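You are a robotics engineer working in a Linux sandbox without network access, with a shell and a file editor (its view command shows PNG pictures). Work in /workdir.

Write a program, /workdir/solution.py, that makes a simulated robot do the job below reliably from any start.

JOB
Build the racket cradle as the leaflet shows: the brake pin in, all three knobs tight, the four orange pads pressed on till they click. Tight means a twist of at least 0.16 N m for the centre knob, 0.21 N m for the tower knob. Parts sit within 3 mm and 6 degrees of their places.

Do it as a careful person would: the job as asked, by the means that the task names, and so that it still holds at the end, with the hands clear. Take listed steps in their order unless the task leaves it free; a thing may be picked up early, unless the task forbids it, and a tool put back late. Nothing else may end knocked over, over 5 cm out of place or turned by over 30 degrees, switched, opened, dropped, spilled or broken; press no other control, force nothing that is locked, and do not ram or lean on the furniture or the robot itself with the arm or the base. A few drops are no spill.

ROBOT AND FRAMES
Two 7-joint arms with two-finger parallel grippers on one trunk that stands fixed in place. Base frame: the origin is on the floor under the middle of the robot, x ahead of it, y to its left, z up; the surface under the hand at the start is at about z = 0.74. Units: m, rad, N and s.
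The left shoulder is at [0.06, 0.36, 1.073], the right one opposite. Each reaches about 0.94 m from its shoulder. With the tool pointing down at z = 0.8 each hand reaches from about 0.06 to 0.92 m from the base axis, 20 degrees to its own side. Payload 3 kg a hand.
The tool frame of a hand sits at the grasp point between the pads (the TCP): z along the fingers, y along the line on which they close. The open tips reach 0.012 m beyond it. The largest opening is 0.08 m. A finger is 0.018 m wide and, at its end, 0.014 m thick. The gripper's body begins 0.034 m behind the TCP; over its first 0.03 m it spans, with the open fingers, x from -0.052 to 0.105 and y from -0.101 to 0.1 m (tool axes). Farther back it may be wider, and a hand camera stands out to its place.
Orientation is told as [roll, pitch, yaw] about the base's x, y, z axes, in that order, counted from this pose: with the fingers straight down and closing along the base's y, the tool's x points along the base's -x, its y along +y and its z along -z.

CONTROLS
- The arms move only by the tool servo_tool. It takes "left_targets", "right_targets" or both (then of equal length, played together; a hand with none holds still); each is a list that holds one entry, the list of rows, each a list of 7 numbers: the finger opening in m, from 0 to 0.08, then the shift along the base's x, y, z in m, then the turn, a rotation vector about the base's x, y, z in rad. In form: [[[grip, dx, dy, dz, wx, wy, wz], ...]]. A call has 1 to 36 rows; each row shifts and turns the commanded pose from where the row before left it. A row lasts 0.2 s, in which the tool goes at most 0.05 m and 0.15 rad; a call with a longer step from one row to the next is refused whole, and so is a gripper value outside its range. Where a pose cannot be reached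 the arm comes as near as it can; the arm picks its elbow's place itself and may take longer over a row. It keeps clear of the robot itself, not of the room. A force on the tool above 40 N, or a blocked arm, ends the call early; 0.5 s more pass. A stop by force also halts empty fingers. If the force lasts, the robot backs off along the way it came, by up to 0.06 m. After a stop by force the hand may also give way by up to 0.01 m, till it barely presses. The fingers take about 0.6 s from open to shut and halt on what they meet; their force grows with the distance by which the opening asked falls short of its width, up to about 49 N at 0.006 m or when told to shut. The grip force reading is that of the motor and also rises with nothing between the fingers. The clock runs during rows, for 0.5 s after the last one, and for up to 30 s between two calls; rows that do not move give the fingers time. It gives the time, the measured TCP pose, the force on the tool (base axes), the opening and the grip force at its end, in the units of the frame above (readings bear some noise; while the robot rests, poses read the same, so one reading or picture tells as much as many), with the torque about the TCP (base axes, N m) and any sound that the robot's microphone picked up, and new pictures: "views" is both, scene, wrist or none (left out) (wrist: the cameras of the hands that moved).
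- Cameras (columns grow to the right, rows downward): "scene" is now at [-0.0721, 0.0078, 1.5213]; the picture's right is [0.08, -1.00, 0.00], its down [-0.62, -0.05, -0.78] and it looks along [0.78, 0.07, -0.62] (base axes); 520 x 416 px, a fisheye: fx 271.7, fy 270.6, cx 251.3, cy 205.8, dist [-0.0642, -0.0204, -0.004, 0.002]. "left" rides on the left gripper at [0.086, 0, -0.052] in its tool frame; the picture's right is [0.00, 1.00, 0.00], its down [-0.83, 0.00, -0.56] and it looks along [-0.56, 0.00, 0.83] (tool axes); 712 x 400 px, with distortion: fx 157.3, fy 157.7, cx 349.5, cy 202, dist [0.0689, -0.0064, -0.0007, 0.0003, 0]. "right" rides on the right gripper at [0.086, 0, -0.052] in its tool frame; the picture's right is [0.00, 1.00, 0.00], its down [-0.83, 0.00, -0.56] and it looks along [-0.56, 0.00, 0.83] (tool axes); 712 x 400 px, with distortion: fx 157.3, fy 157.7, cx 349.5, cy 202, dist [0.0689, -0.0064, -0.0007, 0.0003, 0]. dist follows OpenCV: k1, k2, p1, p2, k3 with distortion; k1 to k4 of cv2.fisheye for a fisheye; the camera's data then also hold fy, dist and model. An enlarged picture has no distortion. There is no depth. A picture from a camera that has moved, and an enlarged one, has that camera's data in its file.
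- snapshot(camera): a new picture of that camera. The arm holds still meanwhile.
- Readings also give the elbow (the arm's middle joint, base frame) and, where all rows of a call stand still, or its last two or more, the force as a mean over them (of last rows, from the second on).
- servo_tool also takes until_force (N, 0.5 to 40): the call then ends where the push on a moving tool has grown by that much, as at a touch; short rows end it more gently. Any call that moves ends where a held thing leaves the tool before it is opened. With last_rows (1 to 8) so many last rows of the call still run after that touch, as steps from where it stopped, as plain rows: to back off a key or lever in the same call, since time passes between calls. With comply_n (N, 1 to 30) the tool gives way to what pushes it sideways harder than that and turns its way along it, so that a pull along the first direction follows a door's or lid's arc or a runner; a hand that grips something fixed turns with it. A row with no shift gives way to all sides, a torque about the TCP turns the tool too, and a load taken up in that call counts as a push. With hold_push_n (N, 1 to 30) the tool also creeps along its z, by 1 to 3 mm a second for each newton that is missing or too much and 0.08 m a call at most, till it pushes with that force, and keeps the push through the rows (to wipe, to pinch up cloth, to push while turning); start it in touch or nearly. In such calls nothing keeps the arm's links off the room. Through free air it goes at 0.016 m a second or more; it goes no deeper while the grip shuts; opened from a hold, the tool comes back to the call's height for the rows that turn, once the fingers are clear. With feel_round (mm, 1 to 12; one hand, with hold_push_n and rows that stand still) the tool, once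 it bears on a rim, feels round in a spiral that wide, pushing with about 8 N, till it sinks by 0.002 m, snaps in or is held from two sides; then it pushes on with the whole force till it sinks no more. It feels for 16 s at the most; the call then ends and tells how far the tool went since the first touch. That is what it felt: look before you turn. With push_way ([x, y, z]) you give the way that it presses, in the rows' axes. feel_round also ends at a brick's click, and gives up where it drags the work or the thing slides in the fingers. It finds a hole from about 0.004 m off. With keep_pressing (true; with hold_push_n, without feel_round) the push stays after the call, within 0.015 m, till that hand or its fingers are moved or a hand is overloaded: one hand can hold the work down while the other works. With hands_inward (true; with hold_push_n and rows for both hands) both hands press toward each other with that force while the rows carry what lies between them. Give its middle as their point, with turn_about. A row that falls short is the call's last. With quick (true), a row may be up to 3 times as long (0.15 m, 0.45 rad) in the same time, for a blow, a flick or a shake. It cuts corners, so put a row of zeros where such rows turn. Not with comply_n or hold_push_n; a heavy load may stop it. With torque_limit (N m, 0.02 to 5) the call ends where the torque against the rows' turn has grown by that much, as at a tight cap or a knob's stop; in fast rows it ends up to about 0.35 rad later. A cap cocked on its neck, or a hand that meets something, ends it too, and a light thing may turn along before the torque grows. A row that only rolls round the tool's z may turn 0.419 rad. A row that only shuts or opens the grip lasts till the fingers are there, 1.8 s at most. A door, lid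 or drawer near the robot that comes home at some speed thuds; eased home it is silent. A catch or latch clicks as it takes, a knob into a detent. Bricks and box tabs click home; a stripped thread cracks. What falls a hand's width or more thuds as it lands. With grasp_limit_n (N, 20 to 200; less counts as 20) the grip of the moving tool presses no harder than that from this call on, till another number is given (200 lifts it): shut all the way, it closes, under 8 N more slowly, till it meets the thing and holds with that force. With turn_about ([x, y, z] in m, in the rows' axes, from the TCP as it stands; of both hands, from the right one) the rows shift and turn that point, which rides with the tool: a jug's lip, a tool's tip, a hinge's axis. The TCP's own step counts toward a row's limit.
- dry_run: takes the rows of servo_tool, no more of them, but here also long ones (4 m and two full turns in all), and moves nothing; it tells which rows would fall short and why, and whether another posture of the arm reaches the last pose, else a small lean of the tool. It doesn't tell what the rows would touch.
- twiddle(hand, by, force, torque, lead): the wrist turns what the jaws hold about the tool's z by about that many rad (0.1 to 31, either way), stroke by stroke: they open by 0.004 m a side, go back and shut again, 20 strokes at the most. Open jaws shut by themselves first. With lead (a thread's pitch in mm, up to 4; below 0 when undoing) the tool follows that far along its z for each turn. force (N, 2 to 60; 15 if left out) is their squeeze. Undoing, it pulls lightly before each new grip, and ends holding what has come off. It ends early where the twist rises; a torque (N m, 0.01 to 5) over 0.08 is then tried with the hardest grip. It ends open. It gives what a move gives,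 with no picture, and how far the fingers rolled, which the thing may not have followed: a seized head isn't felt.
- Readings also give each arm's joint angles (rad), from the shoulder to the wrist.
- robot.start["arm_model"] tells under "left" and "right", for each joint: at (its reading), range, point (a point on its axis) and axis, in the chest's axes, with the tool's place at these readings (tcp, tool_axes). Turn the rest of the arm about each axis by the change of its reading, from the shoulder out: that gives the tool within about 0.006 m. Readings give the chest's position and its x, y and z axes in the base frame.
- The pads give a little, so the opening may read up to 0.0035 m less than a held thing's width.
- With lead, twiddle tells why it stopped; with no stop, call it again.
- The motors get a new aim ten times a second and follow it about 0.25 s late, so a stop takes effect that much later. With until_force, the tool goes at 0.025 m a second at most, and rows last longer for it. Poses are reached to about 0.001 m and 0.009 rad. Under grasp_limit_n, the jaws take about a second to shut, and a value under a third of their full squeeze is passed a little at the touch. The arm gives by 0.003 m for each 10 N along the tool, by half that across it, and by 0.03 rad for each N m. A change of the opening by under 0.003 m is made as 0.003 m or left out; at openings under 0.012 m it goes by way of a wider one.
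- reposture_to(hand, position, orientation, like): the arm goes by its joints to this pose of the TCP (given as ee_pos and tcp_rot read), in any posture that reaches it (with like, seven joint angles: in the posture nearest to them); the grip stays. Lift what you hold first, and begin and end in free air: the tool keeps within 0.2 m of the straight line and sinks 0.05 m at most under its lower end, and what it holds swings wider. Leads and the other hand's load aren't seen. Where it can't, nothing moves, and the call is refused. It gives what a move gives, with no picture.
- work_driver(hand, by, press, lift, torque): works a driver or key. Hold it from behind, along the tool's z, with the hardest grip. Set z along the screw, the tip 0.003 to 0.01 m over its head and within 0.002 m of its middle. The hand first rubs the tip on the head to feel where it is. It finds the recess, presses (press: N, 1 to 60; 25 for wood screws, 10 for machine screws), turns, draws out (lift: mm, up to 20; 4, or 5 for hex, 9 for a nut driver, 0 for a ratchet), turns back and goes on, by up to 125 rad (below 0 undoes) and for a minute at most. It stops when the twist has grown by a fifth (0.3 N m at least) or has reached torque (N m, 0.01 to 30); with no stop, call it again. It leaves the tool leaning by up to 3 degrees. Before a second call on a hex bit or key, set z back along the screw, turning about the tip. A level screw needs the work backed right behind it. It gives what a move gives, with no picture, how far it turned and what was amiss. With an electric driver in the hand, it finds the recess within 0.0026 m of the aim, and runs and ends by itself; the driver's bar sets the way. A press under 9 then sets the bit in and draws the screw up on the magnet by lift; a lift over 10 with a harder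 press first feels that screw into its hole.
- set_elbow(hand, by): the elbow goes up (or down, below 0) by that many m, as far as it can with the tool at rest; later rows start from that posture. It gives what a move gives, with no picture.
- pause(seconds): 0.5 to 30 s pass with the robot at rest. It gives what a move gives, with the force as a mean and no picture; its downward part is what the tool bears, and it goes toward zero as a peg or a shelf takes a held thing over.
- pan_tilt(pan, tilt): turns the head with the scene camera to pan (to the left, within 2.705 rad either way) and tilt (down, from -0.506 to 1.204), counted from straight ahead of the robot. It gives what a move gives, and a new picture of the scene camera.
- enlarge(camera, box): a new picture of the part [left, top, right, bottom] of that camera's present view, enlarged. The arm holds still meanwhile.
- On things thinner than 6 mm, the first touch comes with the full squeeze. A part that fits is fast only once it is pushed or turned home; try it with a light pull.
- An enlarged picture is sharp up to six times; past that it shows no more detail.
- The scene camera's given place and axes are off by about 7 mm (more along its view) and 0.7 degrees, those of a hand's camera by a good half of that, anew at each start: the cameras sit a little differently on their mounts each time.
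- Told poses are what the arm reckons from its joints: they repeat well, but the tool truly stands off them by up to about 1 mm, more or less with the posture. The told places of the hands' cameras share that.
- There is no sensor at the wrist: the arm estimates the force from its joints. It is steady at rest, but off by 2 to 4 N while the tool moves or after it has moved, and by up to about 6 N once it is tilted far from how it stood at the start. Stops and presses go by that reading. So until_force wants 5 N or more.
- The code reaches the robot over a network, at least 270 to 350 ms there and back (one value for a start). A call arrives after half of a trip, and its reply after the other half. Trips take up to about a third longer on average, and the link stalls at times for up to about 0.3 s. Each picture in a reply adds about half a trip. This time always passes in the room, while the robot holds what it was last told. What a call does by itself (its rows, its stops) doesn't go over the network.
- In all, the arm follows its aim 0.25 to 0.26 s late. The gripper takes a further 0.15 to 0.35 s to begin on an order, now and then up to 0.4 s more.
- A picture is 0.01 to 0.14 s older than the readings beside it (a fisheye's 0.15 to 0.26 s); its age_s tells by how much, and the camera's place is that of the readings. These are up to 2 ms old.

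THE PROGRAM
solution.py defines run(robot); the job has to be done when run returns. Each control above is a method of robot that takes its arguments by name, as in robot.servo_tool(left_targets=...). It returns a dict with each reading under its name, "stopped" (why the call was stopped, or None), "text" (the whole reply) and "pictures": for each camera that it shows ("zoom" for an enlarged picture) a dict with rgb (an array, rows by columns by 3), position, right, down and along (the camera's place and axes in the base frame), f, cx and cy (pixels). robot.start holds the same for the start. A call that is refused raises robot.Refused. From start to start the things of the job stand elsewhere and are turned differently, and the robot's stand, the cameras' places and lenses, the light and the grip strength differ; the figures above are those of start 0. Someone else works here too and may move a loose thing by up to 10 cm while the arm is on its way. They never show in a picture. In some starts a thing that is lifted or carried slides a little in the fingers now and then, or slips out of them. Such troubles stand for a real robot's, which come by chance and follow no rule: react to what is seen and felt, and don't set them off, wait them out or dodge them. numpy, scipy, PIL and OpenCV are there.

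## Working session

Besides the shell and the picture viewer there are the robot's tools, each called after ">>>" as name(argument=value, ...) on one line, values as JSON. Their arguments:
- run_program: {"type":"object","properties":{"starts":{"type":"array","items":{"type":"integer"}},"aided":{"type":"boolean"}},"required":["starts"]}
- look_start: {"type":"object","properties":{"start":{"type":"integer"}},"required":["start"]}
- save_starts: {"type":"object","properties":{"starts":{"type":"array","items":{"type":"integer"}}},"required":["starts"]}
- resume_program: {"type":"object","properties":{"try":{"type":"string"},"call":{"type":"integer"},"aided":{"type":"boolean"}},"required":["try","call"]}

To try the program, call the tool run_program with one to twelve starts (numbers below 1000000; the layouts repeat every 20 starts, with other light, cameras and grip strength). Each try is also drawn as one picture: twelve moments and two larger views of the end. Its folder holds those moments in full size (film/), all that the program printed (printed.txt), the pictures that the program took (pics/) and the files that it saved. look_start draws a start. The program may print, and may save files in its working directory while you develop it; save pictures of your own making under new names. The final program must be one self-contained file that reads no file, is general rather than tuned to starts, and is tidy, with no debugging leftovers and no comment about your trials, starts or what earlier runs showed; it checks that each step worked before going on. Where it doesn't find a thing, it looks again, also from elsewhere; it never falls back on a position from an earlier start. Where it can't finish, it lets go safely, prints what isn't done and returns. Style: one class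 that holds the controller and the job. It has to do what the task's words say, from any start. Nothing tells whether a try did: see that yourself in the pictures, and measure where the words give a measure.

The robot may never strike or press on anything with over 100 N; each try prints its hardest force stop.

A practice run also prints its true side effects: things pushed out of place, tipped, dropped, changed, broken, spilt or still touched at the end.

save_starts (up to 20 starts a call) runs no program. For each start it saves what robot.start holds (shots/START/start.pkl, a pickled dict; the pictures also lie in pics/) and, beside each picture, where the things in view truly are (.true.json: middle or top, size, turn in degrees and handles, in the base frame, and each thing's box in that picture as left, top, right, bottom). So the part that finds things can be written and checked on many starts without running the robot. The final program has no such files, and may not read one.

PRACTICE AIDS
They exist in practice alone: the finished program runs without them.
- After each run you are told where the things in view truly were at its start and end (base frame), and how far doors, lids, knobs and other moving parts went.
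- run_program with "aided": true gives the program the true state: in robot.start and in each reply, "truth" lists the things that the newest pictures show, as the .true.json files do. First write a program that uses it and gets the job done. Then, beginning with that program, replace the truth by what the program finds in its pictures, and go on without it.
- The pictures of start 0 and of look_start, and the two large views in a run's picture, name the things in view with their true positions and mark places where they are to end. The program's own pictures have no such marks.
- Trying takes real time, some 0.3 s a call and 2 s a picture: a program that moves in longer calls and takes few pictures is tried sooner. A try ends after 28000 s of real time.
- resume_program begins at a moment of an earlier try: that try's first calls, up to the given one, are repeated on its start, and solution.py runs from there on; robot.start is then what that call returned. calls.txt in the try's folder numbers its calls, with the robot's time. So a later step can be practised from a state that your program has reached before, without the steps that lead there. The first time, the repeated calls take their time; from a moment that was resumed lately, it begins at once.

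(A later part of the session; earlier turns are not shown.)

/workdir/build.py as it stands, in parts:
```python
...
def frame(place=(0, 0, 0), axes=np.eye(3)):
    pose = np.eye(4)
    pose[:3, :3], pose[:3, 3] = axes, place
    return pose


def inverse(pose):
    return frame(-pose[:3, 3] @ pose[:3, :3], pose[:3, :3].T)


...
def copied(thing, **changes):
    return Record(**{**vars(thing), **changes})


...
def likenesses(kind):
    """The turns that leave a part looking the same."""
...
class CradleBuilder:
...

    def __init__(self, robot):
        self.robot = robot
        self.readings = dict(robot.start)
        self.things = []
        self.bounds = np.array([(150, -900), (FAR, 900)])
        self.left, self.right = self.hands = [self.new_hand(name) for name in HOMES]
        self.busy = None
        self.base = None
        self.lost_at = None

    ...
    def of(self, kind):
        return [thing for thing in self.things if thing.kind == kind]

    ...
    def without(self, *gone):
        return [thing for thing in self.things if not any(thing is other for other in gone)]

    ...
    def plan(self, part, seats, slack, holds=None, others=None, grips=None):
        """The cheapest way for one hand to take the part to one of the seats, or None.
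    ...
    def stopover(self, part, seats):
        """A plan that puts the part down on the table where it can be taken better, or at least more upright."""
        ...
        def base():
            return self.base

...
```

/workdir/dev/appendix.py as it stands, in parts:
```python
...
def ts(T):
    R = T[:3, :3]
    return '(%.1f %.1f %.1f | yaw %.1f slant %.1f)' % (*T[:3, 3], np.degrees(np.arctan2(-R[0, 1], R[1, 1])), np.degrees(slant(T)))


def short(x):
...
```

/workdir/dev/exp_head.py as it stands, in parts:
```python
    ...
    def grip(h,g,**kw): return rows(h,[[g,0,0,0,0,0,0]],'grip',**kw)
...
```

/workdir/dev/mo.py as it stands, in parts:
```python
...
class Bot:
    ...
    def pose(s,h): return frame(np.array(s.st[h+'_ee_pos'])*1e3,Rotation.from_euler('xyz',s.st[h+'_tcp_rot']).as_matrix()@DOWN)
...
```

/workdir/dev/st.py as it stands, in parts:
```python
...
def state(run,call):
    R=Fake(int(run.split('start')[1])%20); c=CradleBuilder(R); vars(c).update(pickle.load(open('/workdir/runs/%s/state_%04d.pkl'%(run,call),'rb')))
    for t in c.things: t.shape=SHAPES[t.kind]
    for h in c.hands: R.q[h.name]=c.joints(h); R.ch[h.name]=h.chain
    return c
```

```bash
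cd /workdir && cat src/e_reach.py; cat dev/st.py; cat dev/appendix.py
```

```text
# ----------------------------------------------------------------------------- reach and clearance

CELL = 2.0
MAP_CORNER = np.array([-300.0, -900.0])
MAP_SIZE = (800, 950)
BLOCKED = 3000.0


def arm_chain(model, start):
    chest = frame(np.array(start['chest position']) * 1000, np.array(start['chest axes']).T)
    axes = unit(np.array(model['axis']) @ chest[:3, :3].T)
    skew = np.cross(np.eye(3), axes[:, None])
    tool = frame(np.array(model['tcp']) * 1000, Rotation.from_matrix(np.array(model['tool_axes']).T).as_matrix())
    return Record(zero=np.array(model['at']), limits=np.array(model['range']), axes=axes, skew=skew,
                  square=skew @ skew, points=apply(chest, np.array(model['point']) * 1000), tool=chest @ tool)


def forward(chain, joints):
    """The tool's pose, and a point on each joint's axis with its direction."""
    angles = (joints - chain.zero)[:, None, None]
    turns = np.eye(3) + np.sin(angles) * chain.skew + (1 - np.cos(angles)) * chain.square
    matrix, shift, points, axes = np.eye(3), np.zeros(3), np.zeros((7, 3)), np.zeros((7, 3))
    for i in range(7):
        points[i], axes[i] = matrix @ chain.points[i] + shift, matrix @ chain.axes[i]
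        matrix = matrix @ turns[i]
        shift = points[i] - matrix @ chain.points[i]
    return frame(shift, matrix) @ chain.tool, points, axes


def posture_of(chain, joints):
    tool, points, axes = forward(chain, joints)
    return Record(joints=joints, tool=tool, points=points, axes=axes)


def solve(chain, joints, pose, spare, free=np.ones(7)):
    """The posture that reaches a pose with the least motion of the free joints, or None if it is near a limit."""
    for _ in range(12):
        posture = posture_of(chain, joints)
        turn = pose[:3, :3] @ posture.tool[:3, :3].T
        miss = np.r_[(pose - posture.tool)[:3, 3] / 1000, (turn - turn.T)[[2, 0, 1], [1, 2, 0]] / 2]
        if np.abs(miss).max() < 1e-3:
            room = np.ptp(chain.limits, axis=1) / 2 - np.abs(joints - chain.limits.mean(1))
            return posture if min(room.min(), joints[3] - 0.55) > spare else None
        slopes = np.hstack([cross(posture.axes, posture.tool[:3, 3] - posture.points) / 1000, posture.axes]) * free[:, None]
        step = slopes @ np.linalg.solve(slopes.T @ slopes + 1e-4 * np.eye(6), miss)
        joints = joints + step / max(1, np.abs(step).max() / 0.5)
    return None


def elbow_up(chain, pose, spare=0.12):
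    """The posture that reaches a pose with the elbow straight above the line from shoulder to wrist, or None."""
    way = pose[:3, 3] - 207 * pose[:3, 2] - chain.points[1]
    bearing, middle = np.arctan2(way[1], way[0]), chain.limits[6].mean()
    roll = (np.arctan2(-pose[0, 1], pose[1, 1]) - bearing) * np.sign(chain.axes[6, 2])
    roll = (roll - middle + np.pi) % (2 * np.pi) - np.pi + middle
    guess = np.array([bearing * np.sign(chain.axes[0, 2]), 0.2, 0, 2, 0, 1, roll])
    return solve(chain, guess, pose, spare, np.arange(7) != 2)


def follow(chain, joints, poses):
    """The postures in which the arm goes through the poses by itself, or None if it can't."""
    postures = []
    for pose in poses:
        postures.append(solve(chain, postures[-1].joints if postures else joints, pose, 0.02))
        if not postures[-1]:
            return None
    return postures


def poses_between(start, end, step=48.0, turn=0.145):
    shift, spin = (end - start)[:3, 3], rotvec(end[:3, :3] @ start[:3, :3].T)
    count = max(1, int(np.ceil(max(norm(shift) / step, norm(spin) / turn))))
    return [frame(start[:3, 3] + share * shift, rot(*share * spin) @ start[:3, :3])
            for share in np.arange(1, count + 1) / count]


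def raised(pose, level):
    return shifted(pose, max(0, level - pose[2, 3]) * UP)


def tool_axes(yaw, tilt=0.0):
    """The tool turned about the vertical; a positive tilt lowers its camera and lifts its fingers."""
    return rot(0, 0, yaw) @ rot(0, -tilt, 0) @ FINGERS_DOWN


def slant(tools):
    return np.arccos(np.clip(-tools[..., 2, 2], -1, 1))


def stretch(chain, tools):
    """The distance from the shoulder to the wrist."""
    to_flange = tools[..., :3, 3] - 207 * tools[..., :3, 2] - chain.points[1]
    along = (to_flange * tools[..., :3, 2]).sum(-1)
    return np.hypot(along, np.sqrt(np.maximum(norm(to_flange) ** 2 - along ** 2, 0)) - 88)


def box_points(x, y, z, pitch=7.0):
    """Points all over the faces of a box."""
    low, high = np.transpose([x, y, z])
    ticks = [np.linspace(a, b, int(np.ceil((b - a) / pitch)) + 1) for a, b in zip(low, high)]
    points = np.stack(np.meshgrid(*ticks), -1).reshape(-1, 3)
    return points[((points == low) | (points == high)).any(1)]


PALM = np.vstack([box_points((-21, 21), (-102, 102), (-43, -36)), box_points((-31, 31), (-102, 102), (-100, -58), 11),
                  box_points((-54, -34), (-19, 19), (-84, -45), 10), box_points((30, 90), (-10, 10), (-80, -60), 10),
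                  box_points((76, 108), (-14, 14), (-76, -45), 9), box_points((-45, 45), (-45, 45), (-170, -105), 22)])
FINGER = np.vstack([box_points((-9, 9), (0, 14.2), (-7, 9), 5), box_points((-4, 4), (0, 14.2), (9, 12), 5),
                    box_points((-10, 10), (6, 20.5), (-17, -16), 5), box_points((-10.5, 10.5), (9, 26.5), (-26, -25), 6)])
HAND_CORNERS = np.vstack([box_points((-31, 31), (-102, 102), (-100, -36), 110), box_points((80, 108), (-14, 14), (-76, -45), 40)])
BALL = 62 * np.vstack([np.c_[circle(np.cos(dip), count=12), np.full(12, -np.sin(dip))] for dip in (0, 0.6, 1.2)])


def hand_points(*openings):
    return np.vstack([PALM] + [(FINGER + (0, opening / 2, 0)) * (1, side, 1) for opening in openings for side in (-1, 1)])


def link_points(posture):
    """Points on the underside and the flanks of the forearm, from the wrist to the elbow."""
    elbow, wrist, flange = posture.points[[3, 5, 6]]
    middles = [flange] + [wrist + share * (elbow - wrist) for share in (0, 0.25, 0.5, 0.75, 1)]
    return (np.array(middles)[:, None] + BALL).reshape(-1, 3)


def height_map(things):
    """The height of the highest surface over each cell of the table."""
    ground = np.full(MAP_SIZE, TABLE, np.float32)
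    for thing in things:
        for solid in thing.shape.solids:
            corners = apply(thing.pose, solid.corners)
            cells = np.clip((corners[:, :2] - MAP_CORNER) / CELL, 0, np.array(MAP_SIZE) - 2)
            low, high = cells.min(0).astype(int), cells.max(0).astype(int) + 2
            mask = cv2.fillConvexPoly(np.zeros(high - low, np.uint8),
                                      cv2.convexHull(((cells - low)[:, ::-1] * 8).astype(np.int32)), 1, cv2.LINE_8, 3)
            spots = (np.argwhere(mask) + low) * CELL + MAP_CORNER - thing.pose[:2, 3]
            normals = solid.normals @ thing.pose[:3, :3].T
            roof = normals[:, 2] > 0.2
            tops = thing.pose[2, 3] + ((solid.offsets[roof] - spots @ normals[roof, :2].T) / normals[roof, 2]).min(1)
            window = ground[low[0]:high[0], low[1]:high[1]]
            window[mask > 0] = np.maximum(window[mask > 0], np.minimum(tops, corners[:, 2].max()))
    return ground


def widened(ground, margin):
    size = 2 * round(margin / CELL) + 1
    return cv2.dilate(ground, np.ones((size, size), np.uint8))


def overlap(ground, points):
    """How far the points would have to rise to be clear of everything under them."""
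    cells = np.clip(np.rint((points[:, :2] - MAP_CORNER) / CELL).astype(int), 0, np.array(MAP_SIZE) - 1)
    return float((ground[cells[:, 0], cells[:, 1]] - points[:, 2]).max())


# ---------------------------------------------------------------------------------- grips and seats

X, Y, Z = np.eye(3)

# Where a part can be held, best first: the point, the line on which the fingers close (None: any diameter), the width.
HOLDS = {'ring': [((0, 0, 4.5), None, 46)],
         'bar': [((0, 0, 6), Y, 45), ((-25, 0, 6), Y, 45), ((25, 0, 6), Y, 45)],
         'pin': [((0, 0, 48), None, 18), ((0, 0, 52), None, 18)],
         'centre knob': [((0, 0, 12), None, 38)],
         'tower knob': [((0, 0, 12), None, 32)],
         'block': [((0, 0, z), axis, width) for z in (47, 25, 3) for axis, width in ((Y, 32), (X, 46))]
         + [((0, 0, 25), Z, 50)],
         'arm': [((-10, 0, 5), X, 48), ((3, 0, 5), Y, 40)],
         'support': [((-10, 0, 6), Y, 26), ((0, 0, 6), Y, 26), ((-50, 0, 42), Y, 17), ((-20.5, 0, 6), X, 69),
                     ((-11, 0, 6), Z, 12)],
         'pad': [((0, 0, 16), None, 24), ((0, 0, 20), None, 24)]}
ROD_HOLDS = [((side * 149.5, 0, 45), X, 29) for side in (-1, 1)]

# How far above its seat a part meets its rod, how far it stops short when let go, and how far it may slide down by itself.
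FITS = {'ring': (39, 0, 3), 'bar': (30, 0, 1), 'pin': (39, 0, 15), 'centre knob': (18, 5, 3), 'block': (89, 0, 14),
        'arm': (39, 0, 4), 'support': (29, 0, 6), 'tower knob': (17, 5, 3), 'pad': (15.5, 3, 3)}
PRESS_POINTS = {'ring': (18, 0, 9), 'bar': (25, 0, 12), 'pin': (0, 0, 57), 'block': (0, 0, 50), 'arm': (-11, 0, 10),
                'support': (-11, 0, 12), 'pad': (0, 0, 27)}


def is_round(kind):
    return HOLDS[kind][0][1] is None


def likenesses(kind):
    """The turns that leave a part looking the same."""
    count = 24 if is_round(kind) else 2 if kind in ('bar', 'block') else 1
    turns = [frame(axes=rot(0, 0, 2 * np.pi * i / count)) for i in range(count)]
    if kind in ('ring', 'block'):
        turns += [turned(turn, (HALF_TURN, 0, 0), SHAPES[kind].middle) for turn in turns]
    return np.array(turns)


def grips_of(part, holds, ground):
    """The tool poses in which the hand has room to take the part from above, each with a cost."""
    own = height_map([part])
    maps = [(extra, gap, np.maximum(widened(ground, margin), widened(own, 2)), widened(ground, margin))
            for extra, gap, margin in ((0, 7, 5), (0.6, 5, 2))]
    grips = []
    for rank, (point, axis, width) in enumerate(holds):
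        if axis is not None:
            lines = [part.pose[:3, :3] @ axis]
        elif 0.25 < lean(part.pose) < HALF_TURN - 0.25:
            lines = [unit(cross(part.pose[:3, 2], UP))]
        else:
            lines = [part.pose[:3, :3] @ rot(0, 0, np.pi * i / 12) @ X for i in range(12)]
        hands = {gap: (hand_points(min(80, width + 2 * gap)), hand_points(width)[len(PALM):]) for _, gap, *_ in maps}
        for line in [side * line for line in lines if abs(line[2]) < 0.3 for side in (-1, 1)]:
            down = unit(line * line[2] - UP)
            square = np.arctan2(cross(down, -part.pose[:3, 2]) @ line, -down @ part.pose[:3, 2])
            for tilt in (square if abs(square) < 0.8 else 0, *np.outer((-1, 1), (0.2, 0.4, 0.55, 0.7, 0.82)).ravel()):
                along = rot(*tilt * line) @ down
                tool = frame(apply(part.pose, point), np.column_stack([cross(line, along), line, along]))
                for extra, gap, with_part, without in maps:
                    opened, shut = hands[gap]
                    rise = max(0, 1.2 + max(overlap(with_part, apply(tool, opened)), overlap(without, apply(tool, shut))))
                    if rise < 9.6:
                        grips.append(Record(tool=shifted(tool, rise * UP), width=width, point=np.array(point, float),
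                                            opening=min(80, width + 2 * gap),
                                            cost=0.25 * rank + extra + 0.04 * rise + 1.5 * abs(tilt)))
                        break
    return grips


"""offline: load a pickled state into a builder with a fake robot: c=state('014_start0',80)"""
exec(open('/workdir/dev/t12.py').read().split("if __name__")[0])
exec(open('/workdir/dev/appendix.py').read().split('def draw')[0].replace("open('log.txt', 'w')","sys.stdout"))
def state(run,call):
    R=Fake(int(run.split('start')[1])%20); c=CradleBuilder(R); vars(c).update(pickle.load(open('/workdir/runs/%s/state_%04d.pkl'%(run,call),'rb')))
    for t in c.things: t.shape=SHAPES[t.kind]
    for h in c.hands: R.q[h.name]=c.joints(h); R.ch[h.name]=h.chain
    return c


# ---- development appendix (not part of the final program)
import functools, os, pickle, time, traceback
STOP_AFTER = None
LOG = open('log.txt', 'w')
DEPTH = [0]


def say(*a):
    print('  ' * DEPTH[0] + ' '.join(str(x) for x in a), file=LOG, flush=True)


def ps(T):
    R = T[:3, :3]
    return '(%.1f %.1f %.1f | yaw %.1f lean %.1f)' % (*T[:3, 3], np.degrees(np.arctan2(R[1, 0], R[0, 0])), np.degrees(lean(T)))


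def ts(T):
    R = T[:3, :3]
    return '(%.1f %.1f %.1f | yaw %.1f slant %.1f)' % (*T[:3, 3], np.degrees(np.arctan2(-R[0, 1], R[1, 1])), np.degrees(slant(T)))


def short(x):
    if isinstance(x, Record):
        if hasattr(x, 'chain'): return x.name
        if hasattr(x, 'kind'): return '%s%s s%.2f' % (x.kind, ps(x.pose), getattr(x, 'score', 0))
        if hasattr(x, 'grip'): return 'plan[%s c%.2f take%s w%d o%d early%.1f seat%s]' % (x.hand.name, x.cost, ts(x.grip.tool), x.grip.width, x.grip.opening, x.early, ps(x.seat))
        return 'rec'
    if isinstance(x, np.ndarray):
        return (ts(x) if x[2, 2] < -0.3 else ps(x)) if x.shape == (4, 4) else str(np.round(x, 1).tolist()) if x.size < 7 else 'arr%s' % (x.shape,)
    if isinstance(x, (float, np.floating)): return '%.2f' % x
    if isinstance(x, (list, tuple)): return '[' + ', '.join(short(y) for y in x[:5]) + ']'
    if callable(x): return 'fn'
    return str(x)


def draw(v, things, scale=1):
    im = np.ascontiguousarray((255 * (v.rgb / 255) ** .75).astype(np.uint8)[:, :, ::-1])
    for t in things:
        E = visible_edges(v, t, things)
        if not len(E): continue
        m = match_edges(v, t.pose, E, 2)
        for u, w, d in zip(m.pixels, m.weight, m.miss):
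            cv2.circle(im, tuple(int(x) for x in u * 16), 14, (255, 255, 0) if w > .2 and abs(d) < 1.2 else (255, 0, 255), -1, cv2.LINE_AA, 4)
    return im


class Dev(CradleBuilder):
    count = 0
    pending = None
    shots = []

    def flush(self):
        if self.pending:
            v, tag = self.pending
            held = [copied(h.held, pose=v.screens[0].pose @ h.grasp) for h in self.hands if h.held and h.name == v.hand]
            rec = dict(n=v.n, tag=tag, hand=v.hand, mount=inverse(v.told) @ v.pose, tool=v.screens[0].pose, width=v.width, tint=v.tint, call=v.call, truth=v.truth,
                       things=[(t.kind, t.pose.copy(), t.score, bool(t.carrier)) for t in self.things], held=[(t.kind, t.pose) for t in held], bounds=self.bounds)
            self.shots.append(rec)
            pickle.dump(self.shots, open('shots.pkl', 'wb'))
            self.pending = None

    def call(self, control, **a):
        self.flush()
        Dev.count += 1
        try:
            r = super().call(control, **a)
        except Exception as e:
            say('#%d' % Dev.count, control, 'REFUSED', e)
            raise
        self.last = r
        if control != 'enlarge':
            n = a.get('hand') or ('left' if 'left_targets' in a else 'right')
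            h = self.left if n == 'left' else self.right
            rows = a.get(n + '_targets', [[]])[0]
            opts = {k: v for k, v in a.items() if not k.endswith('targets') and k not in ('hand', 'like', 'position', 'orientation')}
            extra = [l for l in r['text'].split('\n') if l.strip() and l.split(':')[0] not in r and not l.startswith('truth')]
            say('#%d t%.0f' % (Dev.count, r['clock']), control[:7], n[0], len(rows), opts or '', ts(self.tool(h)), 'w%.1f' % self.width(h),
                'F%s' % np.round(r[n + '_force']).astype(int).tolist(), 'Tz%.2f' % r[n + '_torque'][2], 'q3 %.2f ey%.0f' % (r[n + '_joint angles'][2], r[n + '_elbow'][1] * 1000), r['stopped'] or '', ' | '.join(extra)[:400])
        return r

    def picture(self, hand, *a, **k):
        v = super().picture(hand, *a, **k)
        v.n, v.hand, v.width, v.tint, v.call, v.truth = len(self.shots), hand.name, self.width(hand), hand.tint, Dev.count, self.last.get('truth')
        tag = '/'.join(f.name for f in traceback.extract_stack() if f.name not in ('wrapped', 'picture', 'run', 'build', 'look', 'mount') and 'solution' in f.filename)
        self.pending = v, tag
        say('#%d picture %d' % (Dev.count, v.n), tag)
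        return v

    def mount(self, kind, *a, **k):
        self.flush()
        n = sum(bool(t.carrier) for t in self.things)
        state = {k: v for k, v in vars(self).items() if k not in ('robot', 'last', 'pending')}
        state['readings'] = {k: v for k, v in self.readings.items() if k not in ('pictures', 'truth')}
        pickle.dump(state, open('state_%04d.pkl' % Dev.count, 'wb'))
        say('=== STEP', n, kind, 'resume at call', Dev.count, 'cpu %.0f' % time.process_time())
        if STOP_AFTER is not None and n >= STOP_AFTER:
            raise LookupError('dev stop')
        return super().mount(kind, *a, **k)

    def survey(self):
        if self.robot.start['clock'] > 1:
            import glob
            def miss(f):
                r = pickle.load(open(f, 'rb'))['readings']
                return sum(np.abs(np.subtract(r[k], self.robot.start[k])).sum() for k in ('left_joint angles', 'right_joint angles')) + abs(r['clock'] - self.robot.start['clock']) / 1000
            RESUME = min(glob.glob('/workdir/runs/*_%s/state_*.pkl' % os.getcwd().split('_')[-1])[::-1], key=miss)
            say('resumed from', RESUME, miss(RESUME))
            vars(self).update(pickle.load(open(RESUME, 'rb')))
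            self.readings.update(self.robot.start)
            Dev.count = int(RESUME[-8:-4])
            for t in self.things: t.shape = SHAPES[t.kind]
            return
        super().survey()
        for h in self.hands: say('mount', h.name, np.round(h.mount[:3, 3], 2), np.round(rotvec(h.mount[:3, :3]) * 1000, 1), h.tint)
        say('bounds', self.bounds.round().tolist())
        for t in self.things: say('  found', short(t))


def traced(name):
    f = getattr(Dev, name)

    @functools.wraps(f)
    def wrapped(self, *a, **k):
        say('>', name, *[short(x) for x in a])
        DEPTH[0] += 1
        t = time.process_time()
        try:
            r = f(self, *a, **k)
        except Exception as e:
            say('!', type(e).__name__, e)
            raise
        finally:
            DEPTH[0] -= 1
        after = [short(x) for x in a if isinstance(x, Record) and hasattr(x, 'kind')] if name in AFTER else []
        if name == 'measure_grasp': after = [ps(self.tool(a[0]) @ a[0].grasp), 'in tool', np.round(a[0].grasp[:3, 3], 2), np.round(np.degrees(rotvec(a[0].grasp[:3, :3] @ FINGERS_DOWN)), 1)]
        if r is not None or after or time.process_time() - t > 1:
            say('<', name, '' if r is None else short(r), *after, 'cpu %.1f' % (time.process_time() - t) if time.process_time() - t > 1 else '')
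        return r
    setattr(Dev, name, wrapped)


AFTER = ('inspect', 'track', 'height_over', 'take')
QUIET = set('arrive check_hold has_room reaches legs route swing_to call tool joints width play move feel_down lift jaws ground posture_for outline_points routes picture hand_near of loose without effort new_hand carry_along steps build travel look flush survey free_spots'.split())
for _name in [n for n in dir(CradleBuilder) if not n.startswith('_') and n not in QUIET and callable(getattr(CradleBuilder, n)) and not isinstance(vars(CradleBuilder).get(n), staticmethod)]:
    traced(_name)


def run(robot):
    dev = Dev(robot)
    try:
        dev.build()
    except Exception:
        say(traceback.format_exc())
        print(traceback.format_exc()[-700:])
    dev.flush()
    for t in dev.things: say('  end', short(t))
    import resource
    print('calls', Dev.count, 'clock %.0f' % dev.readings['clock'], 'cpu %.0f' % time.process_time(), 'MB', resource.getrusage(0).ru_maxrss // 1000)
```

```bash
cd /workdir && cat src/a_geometry.py src/b_models.py
```

```text
"""Builds the racket cradle with two arms, guided by the cameras on the hands.

Every part has a small solid model. A part is found by matching the model's outline and edges to a
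picture, gripped where the hand has room both at the part and at its place, measured again in the
fingers, lowered under force control and checked in a last picture.

Lengths are in mm, angles in rad, and a pose is a 4 x 4 matrix in the robot's base frame.
"""
import itertools
from types import SimpleNamespace as Record

import cv2
import numpy as np
from scipy.spatial.transform import Rotation

cv2.setNumThreads(1)

# ---------------------------------------------------------------------------------------- geometry

TABLE = 740.0
UP = np.array([0.0, 0.0, 1.0])
FINGERS_DOWN = np.diag([-1.0, 1.0, -1.0])
HALF_TURN = np.pi
QUARTER_TURN = np.pi / 2


def norm(v):
    return np.linalg.norm(v, axis=-1)


def unit(v):
    return v / np.maximum(norm(v), 1e-9)[..., None]


def cross(a, b):
    return a[..., [1, 2, 0]] * b[..., [2, 0, 1]] - a[..., [2, 0, 1]] * b[..., [1, 2, 0]]


def rot(*vector):
    """The rotation matrix of a rotation vector."""
    return cv2.Rodrigues(np.array(vector, float))[0]


def rotvec(matrix):
    return Rotation.from_matrix(matrix).as_rotvec()


def swing(a, b):
    """The shortest rotation vector that takes direction a to direction b."""
    axis = cross(a, b)
    return unit(axis) * np.arctan2(norm(axis), a @ b)


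def frame(place=(0, 0, 0), axes=np.eye(3)):
    pose = np.eye(4)
    pose[:3, :3], pose[:3, 3] = axes, place
    return pose


def inverse(pose):
    return frame(-pose[:3, 3] @ pose[:3, :3], pose[:3, :3].T)


def apply(pose, points):
    return np.asarray(points, float) @ pose[:3, :3].T + pose[:3, 3]


def shifted(pose, by):
    return frame(pose[:3, 3] + by, pose[:3, :3])


def turned(pose, vector, about):
    matrix = rot(*vector)
    return frame(about + matrix @ (pose[:3, 3] - about), matrix @ pose[:3, :3])


def lean(pose):
    """The angle between the pose's z axis and the vertical."""
    return np.arccos(np.clip(pose[2, 2], -1, 1))


def heading(pose):
    return np.arctan2(pose[1, 0], pose[0, 0])


def circle(radius, at=(0, 0), count=32):
    """A polygon that lies as much inside the circle as outside."""
    angle = np.arange(count) * 2 * np.pi / count
    return np.c_[np.cos(angle), np.sin(angle)] * np.reshape(radius, (-1, 1)) * (1 + 3.3 / count ** 2) + at


def prism(colour, foot, z0, z1, head=None, edges='fhs', pitch=3.0):
    """A solid between two outlines, with samples of its foot's, head's and sides' edges.

    A sample holds its point, its direction, the normals of its two faces and whether these blend.
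    """
    count = len(foot)
    smooth = count > 12
    low = np.c_[foot, np.full(count, z0)]
    high = np.c_[foot if head is None else head, np.full(count, z1)]
    sides = unit(cross(np.roll(low, -1, 0) - low, high - low))
    lines = []
    for ring, cap, letter in ((low, -UP, 'f'), (high, UP, 'h')):
        if letter in edges:
            lines += zip(ring, np.roll(ring, -1, 0), sides, [cap] * count, [0] * count)
    if 's' in edges:
        lines += zip(low, high, sides, np.roll(sides, 1, 0), [smooth] * count)
    samples = [np.r_[a + share * (b - a), unit(b - a), one, other, blend] for a, b, one, other, blend in lines
               for share in shares(norm(b - a) / pitch)]
    rings = [low + share * (high - low) for share in np.linspace(0, 1, int(np.ceil((z1 - z0) / 6)) + 1)]
    skin = [a + share * (b - a) for ring in rings for a, b in zip(ring, np.roll(ring, -1, 0))
            for share in np.arange(0, 1, 5 / max(norm(b - a), 5))]
    return Record(colour=colour, corners=np.r_[low, high], normals=np.r_[sides, [-UP, UP]], skin=np.array(skin),
                  offsets=np.r_[(sides * low).sum(1), -z0, z1], edges=np.reshape(samples, (-1, 13)), smooth=smooth)


def shares(count):
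    count = max(1, round(count))
    return (np.arange(count) + 0.5) / count


def box(colour, x, y, z, **options):
    return prism(colour, np.array([[x[0], y[0]], [x[1], y[0]], [x[1], y[1]], [x[0], y[1]]], float), *z, **options)


def column(colour, radius, z0, z1, at=(0, 0), tip=None, **options):
    count = 32 if radius > 7 else 20
    return prism(colour, circle(radius, at, count), z0, z1, circle(tip or radius, at, count), **options)


def rim(radius, z, at=(0, 0), facing=1, count=20):
    """Edge samples of a hole's mouth or of a ring drawn on a face."""
    angle = np.arange(count) * 2 * np.pi / count
    c, s, zero = np.cos(angle), np.sin(angle), np.zeros(count)
    return np.c_[at[0] + radius * c, at[1] + radius * s, zero + z, -s, c, zero,
                 np.tile(facing * UP, (count, 2)), zero]


def inside(solids, points, margin=0.0):
    result = np.zeros(len(points), bool)
    for solid in solids:
        result |= (points @ solid.normals.T - solid.offsets).max(1) < margin
    return result


def hidden(solids, points, eye, margin=-0.3):
    """Tells which points lie behind one of the solids when seen from the eye."""
    result = np.zeros(len(points), bool)
    for solid in solids:
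        room = solid.offsets + margin - points @ solid.normals.T
        rate = (eye - points) @ solid.normals.T
        way = room / np.where(np.abs(rate) < 1e-9, 1e-9, rate)
        result |= np.where(rate < 0, way, 0).max(1) < np.where(rate >= 0, way, 1).min(1)
    return result


def body(solids, rims=(), colour=None, **facts):
    """Joins solids into one shape, leaving out the edges that are buried or lie flush in a face."""
    edges = np.vstack([np.zeros((0, 13))] + [solid.edges for solid in solids if not solid.smooth])
    one, other = edges[:, 6:9] * 0.2, edges[:, 9:12] * 0.2
    filled = sum(inside(solids, edges[:, :3] + i * one + j * other).astype(int) for i in (-1, 1) for j in (-1, 1))
    square = np.abs((one * other).sum(1)) < 0.01
    edges = np.vstack([edges[~(square & (filled % 2 == 0))], *(s.edges for s in solids if s.smooth), *rims])
    corners = np.vstack([solid.corners for solid in solids])
    skin = np.vstack([solid.skin for solid in solids])
    skin = skin[np.unique(np.round(skin / 2.5), axis=0, return_index=True)[1]]
    middle = (corners.min(0) + corners.max(0)) / 2
    area = max(cv2.contourArea(cv2.convexHull(solid.corners[:, :2].astype(np.float32))) for solid in solids
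               if colour in (None, solid.colour)) * (3 if colour == 'blue' else 1)
    return Record(solids=solids, edges=edges, corners=corners, skin=skin, middle=middle, colour=colour, area=area,
                  radius=norm(corners - middle).max(), **facts)


def centre(thing):
    return apply(thing.pose, thing.shape.middle)


# ------------------------------------------------------------------------------------------ models

UPRIGHT = np.eye(3)
UPSIDE_DOWN = rot(HALF_TURN, 0, 0)
ON_SIDE = rot(QUARTER_TURN, 0, 0)
ON_END = rot(0, QUARTER_TURN, 0)


def base_shape():
    solids = [box('green', (-100, 100), (-60, 60), (0, 21.5), edges='hs', pitch=8),
              column('green', 23.6, 21.5, 40, edges='h'),
              box('yellow', (42, 68), (-13, 13), (21.5, 47), edges='hs'),
              column('metal', 8, 40, 58.7, edges='s'), column('metal', 8, 58.7, 60, tip=6.7, edges='f'),
              column('metal', 4, 60, 78, edges='s', pitch=1.5), column('metal', 4, 78, 79, tip=3, edges='h')]
    return body(solids, [rim(4.7, 47, (55, 0))], colour='green', count=1, rests=[(UPRIGHT, 2 * np.pi)])


def ring_shape():
    return body([column('white', 23, 0, 9)], [rim(8.55, 9), rim(8.55, 0, facing=-1)], colour='white', count=1,
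                rests=[(UPRIGHT, 0), (ON_SIDE, HALF_TURN)])


def bar_shape():
    solids = [box('grey', (-180, 180), (-22.5, 22.5), (0, 12), edges='hs', pitch=8)]
    for side in (-1, 1):
        for x, radius, top, chamfer in ((160, 4, 101, 1), (138, 3, 84, 1.4)):
            solids += [column('metal', radius, 12, top - chamfer, (side * x, 0), edges='s'),
                       column('metal', radius, top - chamfer, top, (side * x, 0), radius - chamfer, edges='h')]
    return body(solids, [rim(8.6, 12), rim(4.9, 12, (55, 0)), rim(4.9, 12, (-55, 0))], colour='grey', count=1,
                rests=[(UPRIGHT, HALF_TURN), (ON_SIDE, 2 * np.pi)])


def pin_shape():
    solids = [column('metal', 2.45, 0, 1.5, tip=4, edges='f'), column('metal', 4, 1.5, 39, edges='s', pitch=2),
              column('yellow', 9, 39, 57, pitch=2)]
    leaning = [(rot(angle, 0, 0), 2 * np.pi) for angle in (0.5, 1.0, QUARTER_TURN)]
    return body(solids, colour='yellow', count=1, rests=[(UPRIGHT, 0), *leaning, (UPSIDE_DOWN, 0)])


def knob_shape(colour, radius, count):
    radii = radius - 1.2 * np.maximum(np.cos(np.arange(64) * np.pi / 4), 0) ** 1.5
    outline = circle(radii, count=64)
    solids = [column(colour, 0.6 * radius, 0, 4, edges='f'), prism(colour, outline, 4, 16.8, edges='f'),
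              prism(colour, outline, 16.8, 18, circle(radii - 0.8, count=64), edges='fh')]
    return body(solids, [rim(5.7, 18, count=32), rim(4.05, 18, count=32), rim(4.05, 0, facing=-1)], colour=colour,
                count=count, rests=[(UPRIGHT, np.pi / 4), (UPSIDE_DOWN, np.pi / 4), (ON_SIDE, 2 * np.pi)])


def block_shape():
    rims = [rim(4.7, z, (x, 0), facing) for x in (-11, 11) for z, facing in ((50, 1), (0, -1))]
    return body([box('green', (-23, 23), (-16, 16), (0, 50))], rims, colour='green', count=2,
                rests=[(UPRIGHT, HALF_TURN), (ON_SIDE, HALF_TURN), (ON_END, HALF_TURN)])


def arm_shape():
    leg = np.array([(-10, 20), (-55.4, 92.5), (-64.2, 99.3), (-75.2, 94.4), (-76.2, 84.5), (-34, 20)])
    solids = [box('blue', (-34, 14), (-20, 20), (0, 10), pitch=2.5)]
    for side in (-1, 1):
        at = (-66.4, side * 88.5)
        solids += [prism('blue', (leg * (1, side))[::side], 0, 10, edges='fh', pitch=5),
                   column('metal', 5.9, 10, 40.6, at, edges='hs'), column('metal', 3.4, 40.6, 54.6, at, edges='s'),
                   column('metal', 3.4, 54.6, 56, at, 2.1, edges='h')]
    rims = [rim(radius, z, (x, 0), facing) for radius, x in ((4.5, 0), (3.5, -22)) for z, facing in ((10, 1), (0, -1))]
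    return body(solids, rims, colour='blue', count=2,
                rests=[(UPRIGHT, 2 * np.pi), (rot(0, 2.6, 0), 2 * np.pi), (rot(0, -1.65, 0), 2 * np.pi)])


def support_shape():
    solids = [box('black', (-55, 14), (-13, 13), (0, 12)), box('black', (-54.5, -46), (-8.6, 8.6), (12, 53.5)),
              box('metal', (-46, -44.2), (-8, 8), (35.3, 51.6))]
    rims = [rim(radius, z, (x, 0), facing) for radius, x in ((4.5, 0), (3.5, -22)) for z, facing in ((12, 1), (0, -1))]
    rests = [UPRIGHT, ON_SIDE, ON_SIDE.T, ON_END.T, rot(0, 2.52, 0)]
    return body(solids, rims, colour='black', count=2, rests=[(rest, 2 * np.pi) for rest in rests])


def pad_shape():
    solids = [column('orange', 12, 0, 8, pitch=2), column('orange', 12, 8, 13, tip=8.5, edges='s', pitch=2),
              column('orange', 8.5, 13, 18, tip=12, edges='s', pitch=2), column('orange', 12, 18, 26, edges='fs', pitch=2),
              column('orange', 12, 26, 27, tip=11, edges='fh')]
    return body(solids, [rim(3.9, 0, facing=-1, count=32)], colour='orange', count=4,
                rests=[(UPRIGHT, 0), (UPSIDE_DOWN, 0), (ON_SIDE, 2 * np.pi)])


def tray_shape(half, *extras):
    solids = [box('wood', (-154, 154), (-half, half), (0, 8), edges='h', pitch=10), *extras]
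    solids += [box('wood', x, (-half, half), (0, 12), edges='h', pitch=10) for x in ((-160, -154), (154, 160))]
    return body(solids, colour='wood', count=1, rests=[(UPRIGHT, 0)])


def leaflet_shape():
    """The leaflet stands like a tent; its ridge runs along y."""
    foot = np.array([(0, -210), (200, -210), (200, 210), (0, 210)], float)
    tent = prism('paper', foot, 0, 280, foot * (0.01, 1) + (99, 0), edges='fs', pitch=12)
    return body([tent], colour='paper', count=1, rests=[])


def hand_shape(opening):
    """The fingers and the lower end of the palm, in the tool frame."""
    def patch(x, y0, y1, side=1, out=0):
        return (np.array([(-x, y0), (x, y0), (x, y1), (-x, y1)]) + (0, out))[::side] * (1, side)

    solids = [prism('hand', patch(31, -102, 102), -60, -36, patch(21, -101, 101), edges='')]
    for side in (-1, 1):
        finger = side, opening / 2
        solids += [prism('hand', patch(9, 0, 14.2, *finger), -7, 10, edges=''),
                   prism('hand', patch(10.5, 9, 26.5, *finger), -25, -7, patch(9, 6, 14.2, *finger), edges=''),
                   prism('hand', patch(10.5, 9, 26.5, *finger), -37, -25, edges='')]
    return Record(solids=solids, middle=np.zeros(3), radius=1000.0)


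SHAPES = {'base': base_shape(), 'left tray': tray_shape(110), 'leaflet': leaflet_shape(), 'bar': bar_shape(),
          'right tray': tray_shape(105, box('wood', (99, 125), (-78, -52), (8, 38))),
          'arm': arm_shape(), 'block': block_shape(), 'support': support_shape(), 'ring': ring_shape(),
          'centre knob': knob_shape('red', 19, 1), 'tower knob': knob_shape('black', 16, 2),
          'pad': pad_shape(), 'pin': pin_shape()}
TRAYS = ('left tray', 'right tray')
FIXTURES = ('base', 'leaflet', *TRAYS)
PARTS = ('bar', 'arm', 'block', 'centre knob', 'pad', 'tower knob', 'support', 'ring', 'pin')


def thing_of(kind, pose):
    return Record(kind=kind, shape=SHAPES[kind], pose=pose, carrier=None, score=0.0)


def copied(thing, **changes):
    return Record(**{**vars(thing), **changes})
```

```bash
cd /workdir && cat > /tmp/q.py <<'E'
exec(open('/workdir/dev/st.py').read())
import time
for run,call in (('014_start0',80),('014_start1',78)):
    c=state(run,call)
    pin=c.of('pin')[0]; seats=c.base.pose@frame((55,0,22))@likenesses('pin')
    print(run,short(pin),short(c.base))
    t=time.time(); p=c.plan(pin,seats,15); print('plan',p and short(p),time.time()-t)
    if p: print(ts(p.seat@inverse(pin.pose)@p.grip.tool))
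    t=time.time(); p=c.stopover(pin,seats); print('stop',p and short(p),time.time()-t)
    if p:
        there=copied(pin,pose=p.seat); p2=c.plan(there,seats,15,others=c.without(pin)); print(p2 and short(p2)); 
        if p2: print(ts(p2.seat@inverse(there.pose)@p2.grip.tool))
E
python /tmp/q.py
```

```text
014_start0 pin(374.2 -221.3 757.0 | yaw -20.5 lean 90.0) s0.59 base(435.5 151.5 740.0 | yaw 160.2 lean 0.0) s0.75
plan None 0.05303144454956055
stop plan[left c0.93 take(357.4 -266.3 765.2 | yaw -110.5 slant 0.0) w18 o32 early0.0 seat(360.0 -51.5 749.0 | yaw 0.0 lean 90.0)] 0.11774039268493652
plan[right c3.28 take(360.0 -103.5 753.8 | yaw 90.0 slant 11.5) w18 o32 early11.5 seat(383.7 170.2 762.0 | yaw -169.8 lean 0.0)]
(384.5 165.5 814.0 | yaw -79.8 slant 78.5)
014_start1 pin(542.3 -156.0 757.0 | yaw -10.4 lean 90.0) s0.60 base(578.2 127.5 740.0 | yaw 129.8 lean 0.0) s0.66
plan plan[right c3.48 take(533.0 -207.1 761.2 | yaw 79.6 slant 0.0) w18 o32 early9.1 seat(543.0 169.7 762.0 | yaw 114.8 lean 0.0)] 0.07192301750183105
(539.2 168.0 814.0 | yaw -155.2 slant 90.0)
stop plan[left c0.43 take(533.7 -203.2 761.2 | yaw -100.4 slant 0.0) w18 o32 early0.0 seat(540.0 -11.5 749.0 | yaw 0.0 lean 90.0)] 0.17802143096923828
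plan[left c3.47 take(540.0 -63.5 753.6 | yaw -90.0 slant 31.5) w18 o32 early0.6 seat(543.0 169.7 762.0 | yaw -50.2 lean 0.0)]
(546.5 172.6 814.0 | yaw -140.2 slant 58.5)
```

```bash
cd /workdir && cat dev/mk.py | head -40; python dev/mk.py stop=6
```

```text
"""mk.py [final] [resume=path] [stop=n] : builds solution.py from src"""
import sys,glob,subprocess
code=''.join(open(f).read() for f in sorted(glob.glob('/workdir/src/*.py')))
open('/workdir/build.py','w').write(code)
a=dict(x.split('=') if '=' in x else (x,1) for x in sys.argv[1:])
if 'final' not in a:
    app=open('/workdir/dev/appendix.py').read()
    if 'resume' in a: app=app.replace('RESUME = None','RESUME = %r'%('/workdir/runs/'+a['resume']))
    if 'stop' in a: app=app.replace('STOP_AFTER = None','STOP_AFTER = '+a['stop'])
    code+=app
    if 'extra' in a: code+=open('/workdir/dev/'+a['extra']).read()
compile(code,'solution.py','exec')
open('/workdir/solution.py','w').write(code)
print('built',len(code.split('\n')),'lines',a)
built 1961 lines {'stop': '6'}
```

>>> resume_program(try="runs/014_start1", call=78)

```text
start 1: the program crashed; ended at 149 s after 0 calls; force stops 0; side effects: none; picture: runs/015_start1/film.png
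truly, at the start (base frame, m): cradle base middle [0.577, 0.127, 0.78], turned 130.0 degrees; thrust ring middle [0.752, -0.205, 0.752], turned 90.0 degrees; turntable bar middle [0.775, 0.134, 0.79], turned -103.0 degrees; brake pin middle [0.537, -0.184, 0.757], turned -10.0 degrees; tower block middle [0.68, -0.149, 0.773], turned -90.0 degrees; shoulder arm middle [0.754, 0.459, 0.776], turned -1.0 degrees; head support middle [0.543, 0.518, 0.775], turned -91.0 degrees; tower block middle [0.596, -0.308, 0.773], turned -159.0 degrees; shoulder arm middle [0.639, 0.462, 0.776], turned -1.0 degrees; head support middle [0.541, 0.413, 0.775], turned -91.0 degrees; centre knob middle [0.691, -0.286, 0.757], turned 3.0 degrees; tower knob middle [0.521, -0.248, 0.757], turned -101.0 degrees; shoulder pad middle [0.528, -0.111, 0.761], turned -97.0 degrees; shoulder pad middle [0.622, -0.201, 0.761], turned -138.0 degrees; tower knob middle [0.759, -0.309, 0.757], turned 178.0 degrees; shoulder pad middle [0.529, -0.302, 0.761], turned 27.0 degrees
truly, at the end (base frame, m): cradle base middle [0.577, 0.127, 0.78], turned 130.0 degrees; thrust ring middle [0.577, 0.128, 0.784], turned -159.0 degrees; turntable bar middle [0.578, 0.127, 0.839], turned -50.0 degrees; brake pin middle [0.534, -0.183, 0.757], turned -10.0 degrees; tower block middle [0.68, -0.149, 0.773], turned -90.0 degrees; shoulder arm middle [0.754, 0.459, 0.776], turned -1.0 degrees; head support middle [0.543, 0.518, 0.775], turned -91.0 degrees; tower block middle [0.596, -0.308, 0.773], turned -159.0 degrees; shoulder arm middle [0.639, 0.462, 0.776], turned -1.0 degrees; head support middle [0.541, 0.413, 0.775], turned -91.0 degrees; centre knob middle [0.691, -0.286, 0.757], turned 3.0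 degrees; tower knob middle [0.521, -0.248, 0.757], turned -101.0 degrees; shoulder pad middle [0.528, -0.111, 0.761], turned -97.0 degrees; shoulder pad middle [0.622, -0.201, 0.761], turned -138.0 degrees; tower knob middle [0.759, -0.309, 0.757], turned 178.0 degrees; shoulder pad middle [0.529, -0.302, 0.761], turned 27.0 degrees
Traceback (most recent call last):
  File "solution.py", line 1951, in run
    dev = Dev(robot)
  File "solution.py", line 1023, in __init__
    self.left, self.right = self.hands = [self.new_hand(name) for name in HOMES]
                                          ~~~~~~~~~~~~~^^^^^^
  File "solution.py", line 1032, in new_hand
    picture = start['pictures'][name]
              ~~~~~~~~~~~~~~~~~^^^^^^
KeyError: 'left'
```

```bash
cd /workdir && python - <<'E'
s=open('dev/appendix.py').read()
s=s.replace("""    def flush(self):
        if self.pending:""","""    def __init__(self, robot):
        if robot.start['clock'] > 1:
            self.robot, self.readings = robot, dict(robot.start)
        else:
            super().__init__(robot)

    def flush(self):
        if self.pending:""",1)
open('dev/appendix.py','w').write(s)
E
python dev/mk.py stop=6
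```

```text
built 1967 lines {'stop': '6'}
```

>>> resume_program(try="runs/014_start1", call=78)

```text
start 1: the program ran to its end; ended at 221 s after 44 calls; force stops 0; side effects: none; picture: runs/016_start1/film.png
truly, at the start (base frame, m): cradle base middle [0.577, 0.127, 0.78], turned 130.0 degrees; thrust ring middle [0.752, -0.205, 0.752], turned 90.0 degrees; turntable bar middle [0.775, 0.134, 0.79], turned -103.0 degrees; brake pin middle [0.537, -0.184, 0.757], turned -10.0 degrees; tower block middle [0.68, -0.149, 0.773], turned -90.0 degrees; shoulder arm middle [0.754, 0.459, 0.776], turned -1.0 degrees; head support middle [0.543, 0.518, 0.775], turned -91.0 degrees; tower block middle [0.596, -0.308, 0.773], turned -159.0 degrees; shoulder arm middle [0.639, 0.462, 0.776], turned -1.0 degrees; head support middle [0.541, 0.413, 0.775], turned -91.0 degrees; centre knob middle [0.691, -0.286, 0.757], turned 3.0 degrees; tower knob middle [0.521, -0.248, 0.757], turned -101.0 degrees; shoulder pad middle [0.528, -0.111, 0.761], turned -97.0 degrees; shoulder pad middle [0.622, -0.201, 0.761], turned -138.0 degrees; tower knob middle [0.759, -0.309, 0.757], turned 178.0 degrees; shoulder pad middle [0.529, -0.302, 0.761], turned 27.0 degrees
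truly, at the end (base frame, m): cradle base middle [0.577, 0.127, 0.78], turned 130.0 degrees; thrust ring middle [0.577, 0.128, 0.784], turned -159.0 degrees; turntable bar middle [0.578, 0.127, 0.839], turned -50.0 degrees; brake pin middle [0.534, -0.183, 0.757], turned -10.0 degrees; tower block middle [0.68, -0.149, 0.773], turned -90.0 degrees; shoulder arm middle [0.754, 0.459, 0.776], turned -1.0 degrees; head support middle [0.543, 0.518, 0.775], turned -91.0 degrees; tower block middle [0.596, -0.308, 0.773], turned -159.0 degrees; shoulder arm middle [0.639, 0.462, 0.776], turned -1.0 degrees; head support middle [0.541, 0.413, 0.775], turned -91.0 degrees; centre knob middle [0.691, -0.286, 0.757], turned 3.0 degrees; tower knob middle [0.521, -0.248, 0.757], turned -101.0 degrees; shoulder pad middle [0.528, -0.111, 0.761], turned -97.0 degrees; shoulder pad middle [0.622, -0.201, 0.761], turned -138.0 degrees; shoulder pad middle [0.529, -0.302, 0.761], turned 27.0 degrees; shoulder pad middle [0.669, -0.224, 0.761], turned 117.0 degrees
pin: no way is found to take the pin; trying again
pin: no way is found to take the pin; trying again
pin: no way is found to take the pin; trying again
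pin: no way is found to take the pin; trying again
pin: no way is found to take the pin; trying again
pin: no way is found to take the pin; trying again
pin: no way is found to take the pin; trying again
pin: no way is found to take the pin; trying again
Stopped: the pin could not be put on. Not done: pin, centre knob, block, block, arm, arm, support, support, tower knob, tower knob, pad, pad, pad, pad.
calls 122 clock 221 cpu 5 MB 135
```

```bash
cd /workdir && cut -c1-220 runs/016_start1/log.txt | head -50
```

```text
resumed from /workdir/runs/014_start1/state_0078.pkl 0.010299999999999799
> find_cradle left
  #79 t151 servo_t l 4  (621.1 149.0 987.5 | yaw 15.1 slant 0.2) w58.9 F[0, -1, 1] Tz0.13 q3 -0.32 ey286  
  #80 picture 0 find_cradle
  > track rec base(578.2 127.5 740.0 | yaw 129.8 lean 0.0) s0.66 6
  < track True base(578.6 127.7 740.0 | yaw 129.8 lean 0.0) s0.66 
  > track rec bar(579.2 127.7 789.0 | yaw 130.0 lean 0.1) s0.85 5
  < track True bar(579.0 127.8 789.0 | yaw 130.0 lean 0.1) s0.85 
> mount pin base(578.6 127.7 740.0 | yaw 129.8 lean 0.0) s0.66 [55, 0, 22] 0
  === STEP 2 pin resume at call 80 cpu 1
  > fetch pin base(578.6 127.7 740.0 | yaw 129.8 lean 0.0) s0.66 (55.0 0.0 22.0 | yaw 0.0 lean 0.0)
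    > search pin
    > plan pin(542.3 -156.0 757.0 | yaw -10.4 lean 90.0) s0.60 arr(24, 4, 4) 15
    < plan plan[right c3.54 take(533.0 -207.1 761.2 | yaw 79.6 slant 0.0) w18 o32 early9.1 seat(543.4 170.0 762.0 | yaw 114.8 lean 0.0)] 
    > inspect right pin(542.3 -156.0 757.0 | yaw -10.4 lean 90.0) s0.60
      > park left
        #81 t156 repostu l 0  (329.7 445.2 1119.7 | yaw -90.0 slant 0.2) w58.9 F[1, -2, 2] Tz0.16 q3 0.01 ey297  
      #82 t160 repostu r 0  (610.0 -257.9 854.7 | yaw -0.2 slant 0.0) w60.1 F[2, 0, 0] Tz-0.13 q3 0.01 ey-326  
      #83 picture 1 fetch/inspect
      > notice rec [pin]
      #84 t163 servo_t r 4  (625.4 -153.1 855.8 | yaw -30.0 slant 0.1) w60.1 F[2, 1, 1] Tz-0.06 q3 -0.04 ey-280  
      #85 picture 2 fetch/inspect
    < inspect  pin(539.3 -155.8 757.0 | yaw -10.3 lean 90.1) s0.58 cpu 1.0
    > plan pin(539.3 -155.8 757.0 | yaw -10.3 lean 90.1) s0.58 arr(24, 4, 4) 15
    > stopover pin(539.3 -155.8 757.0 | yaw -10.3 lean 90.1) s0.58 arr(24, 4, 4)
    ! RuntimeError no way is found to take the pin
  > recover
  > fetch pin base(578.6 127.7 740.0 | yaw 129.8 lean 0.0) s0.66 (55.0 0.0 22.0 | yaw 0.0 lean 0.0)
    > search pin
      > overlook [579.9, 130.7, 779.5] [-70, 0, 340] [pin]
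        > park right
          #86 t167 repostu r 0  (299.7 -580.3 1120.2 | yaw 0.1 slant 0.2) w60.1 F[3, 0, 2] Tz-0.23 q3 -0.01 ey-258  
        #87 t170 repostu l 0  (569.9 68.8 1038.6 | yaw -45.1 slant 0.2) w58.9 F[0, -1, -1] Tz0.11 q3 0.10 ey300  
        #88 picture 3 fetch/search/overlook
        > notice rec [pin]
      < overlook rec 
      > overlook [666.3, 462.7, 746.0] [-70, 0, 340] [pin]
        #89 t173 servo_t l 8  (656.2 401.4 1038.5 | yaw -45.2 slant 0.2) w58.9 F[0, -1, 2] Tz0.08 q3 -0.25 ey357  
        #90 picture 4 fetch/search/overlook
        > notice rec [pin]
      < overlook rec 
      > overlook [649.9, -204.8, 759.0] [-70, 0, 340] [pin]
        > park left
          #91 t176 repostu l 0  (329.9 444.8 1120.1 | yaw -89.8 slant 0.1) w58.9 F[0, -1, 1] Tz-0.10 q3 0.01 ey297  
        #92 t179 repostu r 0  (666.0 -204.3 1037.8 | yaw 0.0 slant 0.4) w60.1 F[2, 0, 1] Tz-0.19 q3 0.01 ey-320  
        #93 picture 5 fetch/search/overlook
        > notice rec [pin]
      < overlook rec 
    > plan pin(539.7 -155.7 756.9 | yaw -10.2 lean 90.1) s0.59 arr(24, 4, 4) 15
    > inspect right pin(539.7 -155.7 756.9 | yaw -10.2 lean 90.1) s0.59
```

```bash
cd /workdir && python dev/show.py 016_start1 1 2 5 label
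```

```text
(no output)
```

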